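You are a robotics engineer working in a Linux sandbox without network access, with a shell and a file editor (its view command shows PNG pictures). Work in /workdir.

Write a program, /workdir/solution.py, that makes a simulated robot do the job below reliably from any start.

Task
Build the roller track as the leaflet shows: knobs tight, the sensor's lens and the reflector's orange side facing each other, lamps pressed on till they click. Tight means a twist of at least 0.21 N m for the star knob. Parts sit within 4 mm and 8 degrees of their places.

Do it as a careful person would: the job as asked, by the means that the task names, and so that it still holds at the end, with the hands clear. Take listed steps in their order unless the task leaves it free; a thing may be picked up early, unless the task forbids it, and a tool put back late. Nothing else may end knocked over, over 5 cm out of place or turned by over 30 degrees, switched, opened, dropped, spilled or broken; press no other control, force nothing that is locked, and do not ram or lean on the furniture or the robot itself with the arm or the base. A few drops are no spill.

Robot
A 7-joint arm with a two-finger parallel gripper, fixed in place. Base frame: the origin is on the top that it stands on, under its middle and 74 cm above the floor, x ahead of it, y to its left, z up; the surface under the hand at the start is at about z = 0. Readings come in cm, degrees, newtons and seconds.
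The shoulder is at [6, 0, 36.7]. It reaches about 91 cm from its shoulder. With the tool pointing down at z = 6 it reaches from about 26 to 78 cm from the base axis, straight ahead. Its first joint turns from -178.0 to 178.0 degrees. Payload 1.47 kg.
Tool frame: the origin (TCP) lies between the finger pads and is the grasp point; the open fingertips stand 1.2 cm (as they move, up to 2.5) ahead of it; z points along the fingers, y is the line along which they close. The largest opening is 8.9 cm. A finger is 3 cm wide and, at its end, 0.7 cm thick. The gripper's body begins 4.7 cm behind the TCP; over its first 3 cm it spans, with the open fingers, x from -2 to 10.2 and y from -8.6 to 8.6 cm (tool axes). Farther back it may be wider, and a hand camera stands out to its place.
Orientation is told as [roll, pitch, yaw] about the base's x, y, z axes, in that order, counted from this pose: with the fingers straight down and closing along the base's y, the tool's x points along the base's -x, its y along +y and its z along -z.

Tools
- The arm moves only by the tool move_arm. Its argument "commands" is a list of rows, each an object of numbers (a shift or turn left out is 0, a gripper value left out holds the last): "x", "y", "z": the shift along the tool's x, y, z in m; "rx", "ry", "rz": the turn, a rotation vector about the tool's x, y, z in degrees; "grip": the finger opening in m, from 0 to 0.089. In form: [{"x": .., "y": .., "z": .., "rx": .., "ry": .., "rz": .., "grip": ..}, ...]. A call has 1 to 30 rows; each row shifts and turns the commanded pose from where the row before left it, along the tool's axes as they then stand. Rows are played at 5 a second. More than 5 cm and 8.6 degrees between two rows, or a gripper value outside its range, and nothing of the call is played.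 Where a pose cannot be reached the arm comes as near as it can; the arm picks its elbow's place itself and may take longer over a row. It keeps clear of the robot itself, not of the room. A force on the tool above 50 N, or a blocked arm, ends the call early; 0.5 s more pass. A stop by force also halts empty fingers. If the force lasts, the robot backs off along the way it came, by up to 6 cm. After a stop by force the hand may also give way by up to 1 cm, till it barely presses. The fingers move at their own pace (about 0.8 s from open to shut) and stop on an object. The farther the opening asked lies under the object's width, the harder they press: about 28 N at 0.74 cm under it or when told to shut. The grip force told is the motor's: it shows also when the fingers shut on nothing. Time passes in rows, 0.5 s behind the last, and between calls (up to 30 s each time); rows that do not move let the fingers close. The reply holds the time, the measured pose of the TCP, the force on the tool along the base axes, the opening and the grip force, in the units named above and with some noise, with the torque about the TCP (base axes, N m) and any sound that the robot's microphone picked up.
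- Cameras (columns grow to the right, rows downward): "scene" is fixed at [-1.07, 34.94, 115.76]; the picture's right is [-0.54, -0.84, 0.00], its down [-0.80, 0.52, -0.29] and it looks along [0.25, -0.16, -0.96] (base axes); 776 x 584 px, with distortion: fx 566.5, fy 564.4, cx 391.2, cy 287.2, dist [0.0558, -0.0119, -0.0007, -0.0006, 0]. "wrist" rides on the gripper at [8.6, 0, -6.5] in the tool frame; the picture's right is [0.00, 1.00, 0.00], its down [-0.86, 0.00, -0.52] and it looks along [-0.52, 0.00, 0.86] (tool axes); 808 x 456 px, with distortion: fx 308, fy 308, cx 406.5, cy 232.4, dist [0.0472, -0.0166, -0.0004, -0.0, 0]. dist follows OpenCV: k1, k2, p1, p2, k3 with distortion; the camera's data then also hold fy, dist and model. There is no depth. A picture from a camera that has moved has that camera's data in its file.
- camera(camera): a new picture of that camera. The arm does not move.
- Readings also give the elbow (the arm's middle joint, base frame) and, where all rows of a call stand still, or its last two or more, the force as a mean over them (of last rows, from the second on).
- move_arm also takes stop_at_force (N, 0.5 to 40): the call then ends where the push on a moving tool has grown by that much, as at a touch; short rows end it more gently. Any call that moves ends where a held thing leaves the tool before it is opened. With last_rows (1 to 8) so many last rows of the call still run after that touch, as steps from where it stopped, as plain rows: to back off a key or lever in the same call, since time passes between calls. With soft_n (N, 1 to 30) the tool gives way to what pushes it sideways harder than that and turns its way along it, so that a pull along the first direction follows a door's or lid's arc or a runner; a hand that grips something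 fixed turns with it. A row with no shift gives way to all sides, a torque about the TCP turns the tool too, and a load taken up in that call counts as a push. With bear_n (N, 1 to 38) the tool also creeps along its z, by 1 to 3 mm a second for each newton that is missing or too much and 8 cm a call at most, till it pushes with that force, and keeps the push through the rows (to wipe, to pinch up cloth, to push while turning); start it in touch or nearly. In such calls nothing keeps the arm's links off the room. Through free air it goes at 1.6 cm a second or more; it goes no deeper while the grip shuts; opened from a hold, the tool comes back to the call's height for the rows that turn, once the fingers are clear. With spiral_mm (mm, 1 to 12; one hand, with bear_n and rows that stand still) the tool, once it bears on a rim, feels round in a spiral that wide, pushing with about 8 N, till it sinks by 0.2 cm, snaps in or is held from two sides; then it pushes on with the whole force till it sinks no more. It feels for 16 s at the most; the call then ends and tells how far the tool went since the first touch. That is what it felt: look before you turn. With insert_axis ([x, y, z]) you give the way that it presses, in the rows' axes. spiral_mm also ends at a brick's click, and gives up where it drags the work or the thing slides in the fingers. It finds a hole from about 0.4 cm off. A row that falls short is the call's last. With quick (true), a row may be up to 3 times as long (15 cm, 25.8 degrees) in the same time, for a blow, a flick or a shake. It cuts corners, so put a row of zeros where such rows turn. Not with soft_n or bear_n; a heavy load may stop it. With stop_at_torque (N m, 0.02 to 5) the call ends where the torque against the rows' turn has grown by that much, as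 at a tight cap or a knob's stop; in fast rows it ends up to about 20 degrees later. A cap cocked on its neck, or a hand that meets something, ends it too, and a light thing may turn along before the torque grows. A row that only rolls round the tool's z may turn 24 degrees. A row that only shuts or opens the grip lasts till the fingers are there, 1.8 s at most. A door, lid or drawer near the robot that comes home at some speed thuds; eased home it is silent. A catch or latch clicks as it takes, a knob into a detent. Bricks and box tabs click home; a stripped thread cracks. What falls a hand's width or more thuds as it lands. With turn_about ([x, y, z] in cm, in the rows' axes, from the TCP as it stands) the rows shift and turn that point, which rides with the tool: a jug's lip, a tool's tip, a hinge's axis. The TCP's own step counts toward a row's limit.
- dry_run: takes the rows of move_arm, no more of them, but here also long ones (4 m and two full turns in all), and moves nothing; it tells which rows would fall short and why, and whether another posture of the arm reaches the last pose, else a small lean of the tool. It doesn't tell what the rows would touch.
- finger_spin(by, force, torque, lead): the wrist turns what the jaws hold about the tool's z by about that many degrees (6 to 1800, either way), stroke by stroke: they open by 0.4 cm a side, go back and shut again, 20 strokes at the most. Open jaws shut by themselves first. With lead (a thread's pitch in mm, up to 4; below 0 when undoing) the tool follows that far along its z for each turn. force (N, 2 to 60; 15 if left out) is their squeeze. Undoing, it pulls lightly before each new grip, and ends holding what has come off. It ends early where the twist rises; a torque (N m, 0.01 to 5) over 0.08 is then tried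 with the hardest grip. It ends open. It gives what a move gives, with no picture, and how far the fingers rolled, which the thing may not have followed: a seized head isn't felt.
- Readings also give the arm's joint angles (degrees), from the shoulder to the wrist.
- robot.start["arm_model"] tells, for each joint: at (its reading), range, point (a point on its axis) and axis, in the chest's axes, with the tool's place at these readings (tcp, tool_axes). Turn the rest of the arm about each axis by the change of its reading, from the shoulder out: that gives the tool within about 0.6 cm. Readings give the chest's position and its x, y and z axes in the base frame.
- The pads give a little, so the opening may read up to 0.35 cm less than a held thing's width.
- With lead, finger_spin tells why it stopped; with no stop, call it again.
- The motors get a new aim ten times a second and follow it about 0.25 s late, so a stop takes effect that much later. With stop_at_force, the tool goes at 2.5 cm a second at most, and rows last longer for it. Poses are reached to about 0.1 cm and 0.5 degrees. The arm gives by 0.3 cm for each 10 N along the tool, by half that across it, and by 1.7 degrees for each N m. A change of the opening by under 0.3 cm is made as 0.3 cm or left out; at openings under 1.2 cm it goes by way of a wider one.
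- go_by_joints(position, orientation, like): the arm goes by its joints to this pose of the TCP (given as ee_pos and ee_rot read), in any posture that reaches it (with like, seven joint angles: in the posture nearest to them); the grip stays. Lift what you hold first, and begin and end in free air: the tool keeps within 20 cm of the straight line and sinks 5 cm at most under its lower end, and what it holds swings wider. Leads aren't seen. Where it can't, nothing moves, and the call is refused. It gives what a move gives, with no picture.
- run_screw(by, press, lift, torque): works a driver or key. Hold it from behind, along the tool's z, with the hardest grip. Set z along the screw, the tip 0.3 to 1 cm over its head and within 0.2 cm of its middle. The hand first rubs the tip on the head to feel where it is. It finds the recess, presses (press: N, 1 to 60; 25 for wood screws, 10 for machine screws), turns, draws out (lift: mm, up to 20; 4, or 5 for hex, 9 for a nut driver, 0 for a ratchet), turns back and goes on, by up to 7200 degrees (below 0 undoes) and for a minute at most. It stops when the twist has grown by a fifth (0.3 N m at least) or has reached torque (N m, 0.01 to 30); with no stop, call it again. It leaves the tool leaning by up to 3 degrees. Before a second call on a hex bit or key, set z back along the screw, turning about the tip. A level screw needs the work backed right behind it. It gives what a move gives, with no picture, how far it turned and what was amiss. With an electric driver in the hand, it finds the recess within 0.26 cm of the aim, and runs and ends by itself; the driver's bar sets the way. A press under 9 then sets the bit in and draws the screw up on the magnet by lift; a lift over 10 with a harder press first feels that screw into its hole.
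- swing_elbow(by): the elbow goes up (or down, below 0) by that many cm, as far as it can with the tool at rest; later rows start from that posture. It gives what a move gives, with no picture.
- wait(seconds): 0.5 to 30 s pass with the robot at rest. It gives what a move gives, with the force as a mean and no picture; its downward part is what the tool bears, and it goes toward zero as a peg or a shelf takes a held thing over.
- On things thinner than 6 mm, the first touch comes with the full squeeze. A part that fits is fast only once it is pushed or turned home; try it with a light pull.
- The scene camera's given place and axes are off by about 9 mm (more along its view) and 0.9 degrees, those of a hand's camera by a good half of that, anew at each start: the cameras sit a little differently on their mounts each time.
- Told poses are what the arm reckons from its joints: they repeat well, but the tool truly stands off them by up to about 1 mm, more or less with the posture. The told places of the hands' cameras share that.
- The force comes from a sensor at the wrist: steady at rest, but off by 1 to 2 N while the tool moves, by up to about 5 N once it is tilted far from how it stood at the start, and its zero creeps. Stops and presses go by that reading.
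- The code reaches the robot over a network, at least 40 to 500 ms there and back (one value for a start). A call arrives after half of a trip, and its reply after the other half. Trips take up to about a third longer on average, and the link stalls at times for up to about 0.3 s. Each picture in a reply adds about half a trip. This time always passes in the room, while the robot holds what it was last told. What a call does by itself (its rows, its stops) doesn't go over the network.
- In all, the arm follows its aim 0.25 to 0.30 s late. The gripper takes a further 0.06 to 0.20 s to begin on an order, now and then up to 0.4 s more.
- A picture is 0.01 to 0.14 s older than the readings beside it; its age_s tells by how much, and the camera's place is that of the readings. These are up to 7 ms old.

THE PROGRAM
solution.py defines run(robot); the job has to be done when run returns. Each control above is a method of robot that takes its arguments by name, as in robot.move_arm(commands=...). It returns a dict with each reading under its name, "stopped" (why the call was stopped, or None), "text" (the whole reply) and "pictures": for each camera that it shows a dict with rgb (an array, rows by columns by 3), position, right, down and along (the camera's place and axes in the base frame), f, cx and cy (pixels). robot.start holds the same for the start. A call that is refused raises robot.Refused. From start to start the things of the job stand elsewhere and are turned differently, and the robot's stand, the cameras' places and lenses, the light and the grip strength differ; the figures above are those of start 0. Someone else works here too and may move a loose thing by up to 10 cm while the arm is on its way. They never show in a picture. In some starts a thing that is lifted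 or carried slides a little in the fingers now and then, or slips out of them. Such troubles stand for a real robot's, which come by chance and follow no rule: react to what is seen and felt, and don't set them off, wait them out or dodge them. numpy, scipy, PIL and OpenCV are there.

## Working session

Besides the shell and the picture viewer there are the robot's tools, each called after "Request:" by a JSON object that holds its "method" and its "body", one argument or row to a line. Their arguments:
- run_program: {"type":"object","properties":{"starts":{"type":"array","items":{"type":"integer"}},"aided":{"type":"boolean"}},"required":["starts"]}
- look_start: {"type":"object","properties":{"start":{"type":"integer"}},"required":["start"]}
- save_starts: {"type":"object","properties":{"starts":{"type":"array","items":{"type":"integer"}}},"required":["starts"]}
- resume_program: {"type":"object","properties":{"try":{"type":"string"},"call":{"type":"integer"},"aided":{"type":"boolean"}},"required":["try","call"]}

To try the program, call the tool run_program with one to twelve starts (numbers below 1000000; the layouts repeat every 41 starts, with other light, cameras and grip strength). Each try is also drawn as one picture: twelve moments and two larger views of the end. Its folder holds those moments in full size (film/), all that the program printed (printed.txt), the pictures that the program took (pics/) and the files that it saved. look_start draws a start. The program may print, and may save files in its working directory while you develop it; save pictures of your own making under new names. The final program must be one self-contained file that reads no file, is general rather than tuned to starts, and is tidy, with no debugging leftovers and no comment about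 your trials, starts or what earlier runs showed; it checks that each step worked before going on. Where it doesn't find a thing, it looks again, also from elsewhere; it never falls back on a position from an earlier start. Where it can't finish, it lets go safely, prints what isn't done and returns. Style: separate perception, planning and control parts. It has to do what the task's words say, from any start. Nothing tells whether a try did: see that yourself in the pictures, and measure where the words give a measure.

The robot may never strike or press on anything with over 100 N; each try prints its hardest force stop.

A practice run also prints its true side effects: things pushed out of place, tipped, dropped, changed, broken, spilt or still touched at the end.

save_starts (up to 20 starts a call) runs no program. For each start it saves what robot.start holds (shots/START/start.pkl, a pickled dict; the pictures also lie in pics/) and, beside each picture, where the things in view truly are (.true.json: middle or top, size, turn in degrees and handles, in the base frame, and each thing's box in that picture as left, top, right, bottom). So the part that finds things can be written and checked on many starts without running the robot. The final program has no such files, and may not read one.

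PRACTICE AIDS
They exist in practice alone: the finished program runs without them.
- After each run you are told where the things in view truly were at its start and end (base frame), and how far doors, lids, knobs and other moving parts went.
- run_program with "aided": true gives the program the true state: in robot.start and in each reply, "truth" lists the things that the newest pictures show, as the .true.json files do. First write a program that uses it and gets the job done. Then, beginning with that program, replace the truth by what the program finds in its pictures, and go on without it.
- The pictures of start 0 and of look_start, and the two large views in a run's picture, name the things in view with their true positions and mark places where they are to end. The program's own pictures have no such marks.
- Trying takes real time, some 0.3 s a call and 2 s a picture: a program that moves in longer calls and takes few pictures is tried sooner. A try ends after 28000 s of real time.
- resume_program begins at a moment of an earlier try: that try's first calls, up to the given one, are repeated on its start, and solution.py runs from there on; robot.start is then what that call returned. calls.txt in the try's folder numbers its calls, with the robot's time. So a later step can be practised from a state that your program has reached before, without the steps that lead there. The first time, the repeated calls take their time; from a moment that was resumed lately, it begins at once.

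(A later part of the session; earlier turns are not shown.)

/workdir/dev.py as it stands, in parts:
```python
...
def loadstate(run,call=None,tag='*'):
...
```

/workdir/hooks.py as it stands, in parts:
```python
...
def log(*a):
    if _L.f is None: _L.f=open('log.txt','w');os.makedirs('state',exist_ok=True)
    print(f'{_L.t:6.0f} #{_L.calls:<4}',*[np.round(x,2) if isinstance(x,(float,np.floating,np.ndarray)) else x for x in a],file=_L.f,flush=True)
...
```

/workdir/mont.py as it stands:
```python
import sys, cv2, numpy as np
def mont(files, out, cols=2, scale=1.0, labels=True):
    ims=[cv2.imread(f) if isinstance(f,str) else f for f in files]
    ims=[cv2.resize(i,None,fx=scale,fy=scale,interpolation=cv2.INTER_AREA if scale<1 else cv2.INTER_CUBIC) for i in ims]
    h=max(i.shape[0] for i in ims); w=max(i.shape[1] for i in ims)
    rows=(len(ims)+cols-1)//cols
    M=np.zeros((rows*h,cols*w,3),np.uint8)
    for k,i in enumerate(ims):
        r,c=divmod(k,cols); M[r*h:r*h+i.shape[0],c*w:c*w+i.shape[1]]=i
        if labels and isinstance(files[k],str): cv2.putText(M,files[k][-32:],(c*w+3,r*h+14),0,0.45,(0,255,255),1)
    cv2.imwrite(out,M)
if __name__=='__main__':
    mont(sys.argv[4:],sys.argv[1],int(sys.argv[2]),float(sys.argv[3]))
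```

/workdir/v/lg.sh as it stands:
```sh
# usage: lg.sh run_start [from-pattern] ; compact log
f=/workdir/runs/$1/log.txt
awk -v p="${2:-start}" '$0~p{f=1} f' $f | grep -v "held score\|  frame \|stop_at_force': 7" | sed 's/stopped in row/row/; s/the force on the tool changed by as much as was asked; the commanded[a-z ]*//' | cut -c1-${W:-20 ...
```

```bash
cd /workdir && W=210 bash v/lg.sh 034_start15 "ADVANCE end stop" | grep -v finger_spin | awk '/ADVANCE star knob 1/{s=1} /ADVANCE sensor/{s=0} !s' | head -130
```

```text
   451 #226  ADVANCE end stop
   451 #226   MOVE end stop at [23.  41.4  4.6] -> end stop lean 25,25 cost 0.5,2.1,1.4 op 2.2,2.2 ways 2
   459 #230    refit approach end stop score 0.35 moved [0.25 1.99] err [0.05 0.06 0.35]
   465 #232    grasped w 0.39
   488 #244    lowered, above 2.22
   500 #245        move_arm {'bear_n': 10, 'spiral_mm': 4} [  2.89 -18.82   8.26] w 0.39 F [1.1, -1.4, -0.7] row 2: it sank and bears again, or is held from two sides; the commanded pose i [] [] n: [0.01, -0.01
   506 #248    refit leave end stop score 0.85 moved [0.23 1.03] err [ 0.11 -0.1   0.01]
   506 #248   look_again [] [ -0.14 -18.7    6.51]
   526 #262  ADVANCE far guide rail
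   526 #262   MOVE guide rail at [  1.9 -26.2   1.2] -> far guide rail lean 0,0 cost 4.2,1.2,0.7 op 2.1,2.1 ways 2
   532 #265    refit approach guide rail score 0.97 moved [0.25 0.77] err [ 0.08 -0.12 -0.01]
   538 #267    grasped w 0.28
   558 #277    lowered, above 0.22
   564 #280    refit leave guide rail score 0.83 moved [0.35 0.75] err [ 0.09 -0.03 -0.61]
   564 #280  ADVANCE near guide rail
   564 #280   MOVE guide rail at [  3.  -32.    1.2] -> near guide rail lean 0,0 cost 0.3,1.1,2.4 op 2.1,2.1 ways 2
   577 #288    refit approach guide rail score 0.97 moved [0.32 1.05] err [-0.16 -0.2  -0.  ]
   584 #290    grasped w 0.28
   604 #301    lowered, above 0.89
   611 #302        move_arm {'bear_n': 10, 'spiral_mm': 4} [-7.98 -4.07  9.31] w 0.28 F [-0.4, 0.0, 0.0] row 2: it sank and bears again, or is held from two sides; the commanded pose i [] [] n: [0.01, -0.01, 36
   617 #305    refit leave guide rail score 0.86 moved [0.36 0.49] err [-0.07 -0.28 -0.02]
   617 #305  SETBACK the guide rail does not sit as it should [('guide rail', array([-9.7,  1.4,  7.4]))]
   617 #305   look_again ['guide rail'] [-9.72  1.42  7.37]
   638 #320     REFUSED go_by_joints it found no way there; nothing moved [   7.  -33.  -16.  157. -107.  -38.   22.] [  -1.  -32.  -32.  158. -149.  -70.   56.] [21.  8. 35.]
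   641 #322     REFUSED go_by_joints it found no way there; nothing moved [  15.  -19.  -59.  134. -130.  -71.   42.] [  -1.  -32.  -32.  158. -149.  -70.   56.] [21.  8. 35.]
   641 #322     REFUSED go_by_joints it found no way there; nothing moved [  15.  -19.  -59.  134. -130.  -71.   42.] [  -1.  -32.  -32.  158. -149.  -70.   56.] [21.  8. 35.]
   641 #322     REFUSED go_by_joints it found no way there; nothing moved [  15.  -19.  -59.  134. -130.  -71.   42.] [  -1.  -32.  -32.  158. -149.  -70.   56.] [21.  8. 35.]
   660 #328     REFUSED go_by_joints it found no way there; nothing moved [  -3.  -28.  -24.  152. -111.  -36.   22.] [  -1.  -32.  -32.  158. -149.  -70.   56.] [21.  8. 35.]
   663 #330     REFUSED go_by_joints it found no way there; nothing moved [  11.  -16.  -60.  132. -133.  -71.   43.] [  -1.  -32.  -32.  158. -149.  -70.   56.] [21.  8. 35.]
   663 #330     REFUSED go_by_joints it found no way there; nothing moved [  11.  -16.  -60.  132. -133.  -71.   43.] [  -1.  -32.  -32.  158. -149.  -70.   56.] [21.  8. 35.]
   665 #331     REFUSED go_by_joints it found no way there; nothing moved [   7.  -25.  -48.  145. -142.  -69.   50.] [  -1.  -32.  -32.  158. -149.  -70.   56.] [21.  8. 35.]
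   670 #333    search 5 views cpu 0.97 [('guide rail', [-9.6, 1.4, 7.4], 1.0, 0.61)]  []
   670 #333    DISPLACED ['roller 4', 'roller 5']
   670 #333    search 5 views cpu 6.36 [('steel roller', [-0.3, -8.4, 1.8], 0.01, 0.54), ('steel roller', [-1.6, 11.0, 2.0], -0.0, 0.53)]  []
   670 #333    search 5 views cpu 19.16 [('steel roller', [-0.3, -8.4, 1.8], 0.01, 0.54), ('steel roller', [-0.6, 3.9, 2.0], 0.0, 0.53)]  []
   670 #333  ADVANCE roller 4
   670 #333   MOVE guide rail at [-9.6  1.4  7.4] -> [-24.  30.   0.] lean 1,0 cost 0.3,0.7,0.3 op 2.1,2.1 ways 2
   706 #338    refit approach guide rail score 0.93 moved [0.4  0.35] err [0.06 0.14 0.04]
   712 #340    grasped w 0.32
   730 #350    lowered, above 0.1
   735 #353    refit leave guide rail score 0.97 moved [0.03 0.15] err [0.11 0.19 0.02]
   735 #353  ADVANCE roller 4
   735 #353   MOVE steel roller at [-0.6  3.9  2. ] -> [  9. -27.   1.] lean 6,4 cost 0.3,4.0,0.1 op 3.2,4.3 ways 2
   764 #356    refit approach steel roller score 0.32 moved [0.22 0.18] 
   764 #356  SETBACK the steel roller is not where it was [('steel roller', array([-0.6,  3.9,  2. ]))]
   764 #356   look_again ['steel roller'] [-0.59  3.89  2.04]
   780 #367    search 4 views cpu 0.77 [('steel roller', [0.1, 4.0, 5.3], -0.0, 0.79)]  []
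   780 #367    DISPLACED ['far guide rail']
   780 #367    search 4 views cpu 0.55 [('guide rail', [9.9, 1.7, 8.1], 1.0, 0.93)]  []
   780 #367  ADVANCE roller 4
   780 #367  ADVANCE roller 5
   780 #367   MOVE guide rail at [9.9 1.7 8.1] -> [ 15. -30.   0.] lean 2,0 cost 0.3,0.6,0.4 op 2.1,2.1 ways 2
   807 #370    refit approach guide rail score 0.97 moved [0.06 0.39] err [ 0.06 -0.01  0.08]
   813 #372    grasped w 0.28
   831 #383    lowered, above 0.07
   837 #386    refit leave guide rail score 0.98 moved [0.11 0.55] err [ 0.06 -0.14  0.01]
   837 #386  ADVANCE roller 5
   837 #386   planned False cpu 17.86
   837 #386  SURVEY
   901 #414    search 12 views cpu 3.36 [('guide rail', [-24.3, 29.9, 1.2], 1.0, 0.84), ('guide rail', [14.9, -30.0, 0.9], 1.0, 0.73), ('steel roller', [-0.0, -0.5, 5.4], -0.0, 0.63), ('green lamp', [7.2, -38.6
   901 #414   look_again ['green lamp'] [  7.18 -38.57   2.85]
   934 #431    search 17 views cpu 2.18 [('green lamp', [7.1, -38.7, 3.2], 1.0, 0.49)]  []
   934 #431    search 12 views cpu 0.5 []  []
   934 #431  ADVANCE roller 5
   934 #431  ADVANCE far guide rail
   934 #431   MOVE guide rail at [ 14.9 -30.    0.9] -> far guide rail lean 1,0 cost 0.3,0.3,0.9 op 2.1,2.1 ways 2
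   944 #436    refit approach guide rail score 0.88 moved [0.12 0.88] err [ 0.07 -0.18 -0.24]
   950 #438    grasped w 0.32
   972 #449    lowered, above 0.01
   977 #452    refit leave guide rail score 0.95 moved [0.18 0.51] err [ 0.1  -0.07 -0.  ]
   977 #452  ADVANCE near guide rail
   977 #452   MOVE guide rail at [-24.3  29.9   1.2] -> near guide rail lean 0,0 cost 0.3,0.3,1.1 op 2.1,2.1 ways 2
   982 #455    refit approach guide rail score 0.96 moved [0.24 0.24] err [0.08 0.17 0.  ]
   989 #457    grasped w 0.28
  1008 #467    lowered, above -0.02
  1014 #470    refit leave guide rail score 0.94 moved [0.09 0.17] err [ 0.02  0.07 -0.01]
  1995 #648  ADVANCE sensor
  1995 #648   MOVE sensor at [ 12.9 -53.2   4. ] -> sensor lean 0,0 cost 0.0,1.3,1.4 op 3.8,3.8 ways 2
  2008 #655    refit approach sensor score 0.58 moved [0.2  2.35] err [-0.05  0.07  0.  ]
  2015 #657    grasped w 2.0
  2024 #660    FAULT injected sensor [ 14.73 -19.24  31.66]
  2025 #661        move_arm {} [ 14.73 -19.25  31.65] w 4.0 F [-0.7, -0.8, -0.2] None ['heard: thud, thud'] [] 
  2028 #663  SETBACK the sensor slipped out of the fingers []
  2029 #664   look_again ['sensor'] [ 14.73 -19.28   2.  ]
  2052 #681    search 5 views cpu 2.1 [] MISSING ['sensor']
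  2052 #681    search 5 views cpu 3.73 [('sensor', [5.9, -35.7, 1.4], -0.17, 0.48)]  []
  2052 #681  ADVANCE sensor
  2052 #681   planned True cpu 12.75
  2052 #681   MOVE green lamp at [  7.1 -38.7   3.2] -> [ 24. -30.  -0.] lean 0,0 cost 0.3,0.0,0.0 op 5.5,5.5 ways 2
  2076 #685    refit approach green lamp score 0.59 moved [0.47 0.14] 
  2083 #687    grasped w 3.68
  2100 #696    lowered, above -0.07
  2106 #699    refit leave green lamp score 0.83 moved [0.11 0.46] 
  2106 #699  ADVANCE sensor
  2106 #699   MOVE sensor at [  5.9 -35.7   1.4] -> [ 12. -30.  -0.] lean 44,60 cost 6.5,5.3,8.9 op 2.8,2.8 ways 2
  2110 #702    refit approach sensor score 0.3 moved [0.2  0.26] err [-0.15 -0.03  0.39]
  2110 #702  SETBACK the sensor is not where it was [('sensor', array([  5.9, -35.7,   1.4]))]
  2110 #702   look_again ['sensor'] [  5.86 -35.73   1.39]
  2132 #716    search 5 views cpu 0.68 [('sensor', [5.9, -35.7, 1.4], -0.17, 0.24)]  []
  2132 #716    search 5 views cpu 0.53 [('sensor', [6.0, -35.7, 1.4], -0.17, 0.27)]  []
  2132 #716  ADVANCE sensor
  2132 #716   MOVE sensor at [  6.  -35.7   1.4] -> [ 12. -30.  -0.] lean 44,60 cost 6.5,5.3,8.9 op 2.8,2.8 ways 2
  2140 #721    refit approach sensor score 0.32 moved [0.12 0.5 ] err [-0.12 -0.07  0.4 ]
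  2147 #723    grasped w 1.08
  2167 #735    lowered, above -0.19
  2173 #738    refit leave sensor score 0.0 moved [0.25 0.34] 
  2173 #738  SETBACK the sensor does not sit as it should [('sensor', array([ 11.8, -30. ,   4. ]))]
  2173 #738   look_again ['sensor'] [ 11.76 -30.04   4.  ]
  2195 #754    search 5 views cpu 3.65 [('sensor', [11.5, -31.0, 1.0], 0.0, 0.71, 'front?')]  []
  2195 #754  ADVANCE sensor
  2195 #754   MOVE sensor at [ 11.5 -31.    1. ] -> [ 15. -30.  -0.] lean 50,40 cost 3.5,5.8,3.6 op 3.8,3.8 ways 2
  2206 #759    refit approach sensor score 0.82 moved [0.32 0.55] err [ 0.1  -0.04 -0.15]
  2213 #761    grasped w 2.0
  2233 #773    lowered, above -0.05
  2238 #776    refit leave sensor score 0.72 moved [0.04 0.11] err [-0.1   0.02 -0.01]
  2238 #776  ADVANCE sensor
  2238 #776   look_again ['sensor'] [ 15.04 -29.99   3.99]
  2258 #790    search 5 views cpu 2.38 [('sensor', [15.1, -30.1, 4.0], 1.0, 0.61)]  []
  2258 #790  ADVANCE sensor
  2258 #790   MOVE sensor at [ 15.1 -30.1   4. ] -> sensor lean 0,0 cost 0.0,0.9,1.8 op 3.8,3.8 ways 2
  2273 #796    refit approach sensor score 0.77 moved [0.16 2.97] err [-0.13  0.07 -0.01]
  2279 #798    grasped w 2.0
  2300 #808    lowered, above 0.18
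  2305 #811    refit leave sensor score 0.56 moved [0.4  0.23] err [-0.33  0.04  0.01]
  2305 #811  SETBACK the sensor does not sit as it should [('sensor', array([-12.9,  -4. ,   8.2]))]
  2305 #811   look_again ['sensor'] [-12.88  -3.95   8.2 ]
  2330 #825    search 4 views cpu 0.8 [('sensor', [-12.6, -4.0, 8.1], 1.0, 0.6)]  []
  2330 #825  ADVANCE sensor
  2330 #825  ADVANCE green lamp
  2330 #825   MOVE green lamp at [ 24.1 -29.9   2. ] -> green lamp lean 0,0 cost 0.0,0.0,0.0 op 5.5,5.5 ways 2
```

```bash
cd /workdir && cat > v/t9.py <<'EOF'
from dev import *
import glob
for run in sorted(glob.glob('runs/03[1-4]_start*')):
    run=os.path.basename(run);L=open(f'runs/{run}/log.txt').read().split('\n');out=[]
    for i,l in enumerate(L):
        if 'finger_spin' in l and 'finger_spin' not in L[i-1] and ('[-9.9' in l or '[-10.' in l or '[ -9.9' in l):
            c=int(l.split('#')[1].split()[0]);j=i
            while 'finger_spin' in L[j+1]: j+=1
            c2=int(L[j].split('#')[1].split()[0])
            a,sc=loadstate(run,c,'look');b,_=loadstate(run,c2+4,'look')
            print(run,sc.frame[:2,3].round(),l[85:105],a['joints'].round(),b['joints'].round(),j-i+1,'ROOM' if 'room' in ''.join(L[i:j+1]) else '')
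EOF
./py v/t9.py
```

```text
031_start1 [33.  9.]  [-10.07  15.08  12. [ 56.  -9.  -1. 167.  -0.  20.   6.] [ 41. -28.  16. 164.  12.  42. -41.] 3 
031_start1 [33.  9.]  [-10.11 -11.8   11. [  68.  -15.  -64.  163.  148.  -27. -137.] [  79.  -56.  -59.  165.  128.  -65. -119.] 3 
031_start12 [33. 14.]  [-10.01  15.15  11. [ 66.  -1.  -6. 157.   0.  24.  10.] [ 33. -16.  29. 154.  12.  41. -17.] 3 
031_start12 [33. 14.]  [-10.06 -11.84  12. [  83.  -15.  -62.  163.  149.  -26. -140.] [ 100.  -59.  -60.  164.  128.  -68. -140.] 3 
031_start4 [ 29. -17.]  [-10.02  15.16  11. [  4. -13.  -2. 171.  -1.  20.  -3.] [ -2. -32.   6. 168.   3.  42.  29.] 3 
031_start4 [ 29. -17.]  [-10.06 -11.66  12. [  20.   14.  -97.  158. -149.  -27.  129.] [  24.   51. -117.  159. -129.  -62.   66.] 3 
031_start6 [32. 14.]  [-9.97 15.19 12.02] [ 68.  -1.  -7. 157.  -1.  23.  11.] [ 33. -17.  30. 154.  12.  40. -35.] 3 
031_start6 [32. 14.]  [-10.05 -11.78  12. [  86.  -14.  -66.  162.  150.  -27. -142.] [ 92. -51. -57. 163. 133. -62. -82.] 3 
032_start2 [32.  9.]  [-10.02  15.14  11. [ 56.  -8.  -0. 165.   1.  23.   5.] [ 36. -25.  21. 162.  13.  42. -37.] 3 
032_start2 [32.  9.]  [ -9.96 -11.83  11. [  67.  -15.  -64.  163.  149.  -27. -137.] [  80.  -56.  -59.  164.  129.  -66. -121.] 3 
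032_start22 [32.  4.]  [-10.    15.16  11. [ 72. -18. -30. 173. -22.  24.  24.] [ 40. -34.  10. 169.   9.  45. -38.] 3 
032_start22 [32.  4.]  [ -9.98 -11.75  12. [  76.   14. -114.  161. -149.  -26.  133.] [  65.   55. -121.  162. -128.  -65.   65.] 3 
032_start7 [33.  9.]  [-10.03  15.19  11. [ 56.  -8.  -0. 164.   0.  24.   5.] [ 38. -25.  20. 162.  13.  42. -39.] 3 
032_start7 [33.  9.]  [-10.06 -11.81  12. [  71.  -15.  -69.  162.  149.  -27. -139.] [  81.  -59.  -60.  164.  128.  -68. -140.] 3 
033_start16 [32.  9.]  [-9.94 15.21 12.04] [ 55.  -8.   1. 165.   0.  24.   6.] [ 22. -27.  36. 160.  22.  46.  10.] 3 
033_start19 [32.  9.]  [-9.91 15.19 12.02] [ 55.  -8.   0. 165.   0.  23.   6.] [ 37. -26.  20. 162.  14.  42. -27.] 3 
033_start21 [33. 14.]  [-10.03  15.28  11. [ 62.  -2.  -1. 158.  -0.  21.  10.] [ 33. -17.  29. 154.  12.  40. -36.] 3 
033_start21 [33. 14.]  [-10.03 -11.88  12. [  81.  -15.  -60.  164.  149.  -26. -140.] [  98.  -57.  -59.  164.  129.  -66. -133.] 3 
033_start23 [32.  4.]  [-9.98 15.15 11.88] [ 73. -18. -30. 172. -21.  25.  24.] [ 40. -33.  12. 168.   8.  46. -31.] 3 
033_start23 [32.  4.]  [ -9.92 -11.81  11. [  68.   15. -105.  160. -148.  -28.  134.] [  64.   53. -119.  162. -128.  -64.   68.] 3 
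033_start24 [32.  9.]  [ -9.96 -11.73  12. [  68.  -15.  -65.  163.  148.  -27. -137.] [  80.  -57.  -59.  165.  128.  -66. -131.] 3 
033_start27 [33.  9.]  [-10.06  15.17  11. [ 56.  -9.  -1. 167.  -0.  20.   6.] [ 40. -26.  18. 163.  11.  41. -38.] 3 
033_start27 [33.  9.]  [-10.03 -11.78  12. [  64.  -16.  -60.  164.  147.  -26. -135.] [  78.  -59.  -56.  166.  128.  -66. -149.] 3 
033_start5 [32. 14.]  [-10.02  15.14  12. [ 65.  -2.  -5. 158.  -0.  22.  10.] [ 36. -19.  28. 157.  13.  38. -32.] 3 
033_start5 [32. 14.]  [ -9.98 -11.81  12. [  83.  -15.  -62.  163.  148.  -27. -140.] [  99.  -57.  -59.  164.  128.  -66. -129.] 3 
034_start10 [33.  9.]  [-9.97 15.28 11.88] [ 56.  -9.  -0. 165.   0.  23.   6.] [ 38. -26.  19. 163.  13.  42. -33.] 3 
034_start10 [33.  9.]  [ -9.94 -11.91  11. [  66.  -15.  -62.  163.  148.  -26. -136.] [  80.  -58.  -58.  166.  127.  -67. -136.] 3 
034_start11 [33.  9.]  [-10.    15.24  11. [ 56.  -8.  -0. 165.  -0.  22.   5.] [ 38. -26.  20. 163.  13.  42. -36.] 3 
034_start11 [33.  9.]  [-10.02 -11.82  12. [  70.  -15.  -67.  162.  149.  -27. -138.] [  82.  -58.  -60.  163.  128.  -68. -135.] 3 
034_start14 [33.  9.]  [-10.07  15.11  12. [ 56.  -9.  -0. 167.  -1.  20.   7.] [ 42. -28.  17. 164.  11.  41. -34.] 3 
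034_start14 [33.  9.]  [ -9.98 -11.75  12. [  64.  -16.  -60.  164.  147.  -26. -134.] [  80.  -59.  -58.  165.  128.  -68. -138.] 3 
034_start15 [33. 19.]  [-9.9  15.1  11.83] [ 63.   6.   1. 149.  -1.  25.   5.] [ 28.  -8.  36. 146.   7.  40. -32.] 3 
034_start15 [33. 19.]  [-10.08 -11.78  11. [ 118.   16. -107.  161. -146.  -28.  140.] [ 119.   45. -121.  161. -133.  -57.   29.] 3 
034_start17 [33.  9.]  [-10.02  15.21  11. [ 56.  -9.  -1. 165.   0.  23.   6.] [ 36. -25.  21. 162.  14.  42. -36.] 3 
034_start17 [33.  9.]  [-10.05 -11.78  12. [  65.  -16.  -60.  164.  147.  -27. -136.] [  78.  -58.  -57.  166.  129.  -66. -129.] 3 
034_start18 [33.  9.]  [-9.99 15.21 11.97] [ 56.  -9.  -1. 166.  -0.  22.   6.] [-22. -37.  90. 160.  65.  41. 176.] 4 ROOM
034_start18 [33.  9.]  [-10.03  15.22  11. [ 54. -23.   2. 161.   0.  43.   6.] [ 39. -24.  19. 161.  10.  43. -44.] 2 
034_start18 [33.  9.]  [ -9.96 -11.74  12. [  66.  -15.  -62.  163.  148.  -26. -136.] [  80.  -59.  -60.  164.  127.  -68. -144.] 3 
```

```bash
cd /workdir && wc -l src/*.py && ls runs | tail -30
```

```text
    17 src/a_head.py
   256 src/b_geometry.py
   209 src/c_shapes.py
   294 src/d_vision.py
   323 src/e_finding.py
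   201 src/f_scene.py
   163 src/g_kinematics.py
   184 src/h_routes.py
   406 src/i_grips.py
    93 src/k_arm.py
   445 src/m_job.py
  2591 total
029_start27
029_start29
030_start27
030_start28
030_start6
031_start1
031_start12
031_start28
031_start4
031_start6
032_start19
032_start2
032_start22
032_start7
033_start16
033_start19
033_start21
033_start23
033_start24
033_start26
033_start27
033_start5
034_start10
034_start11
034_start13
034_start14
034_start15
034_start17
034_start18
034_start8
```

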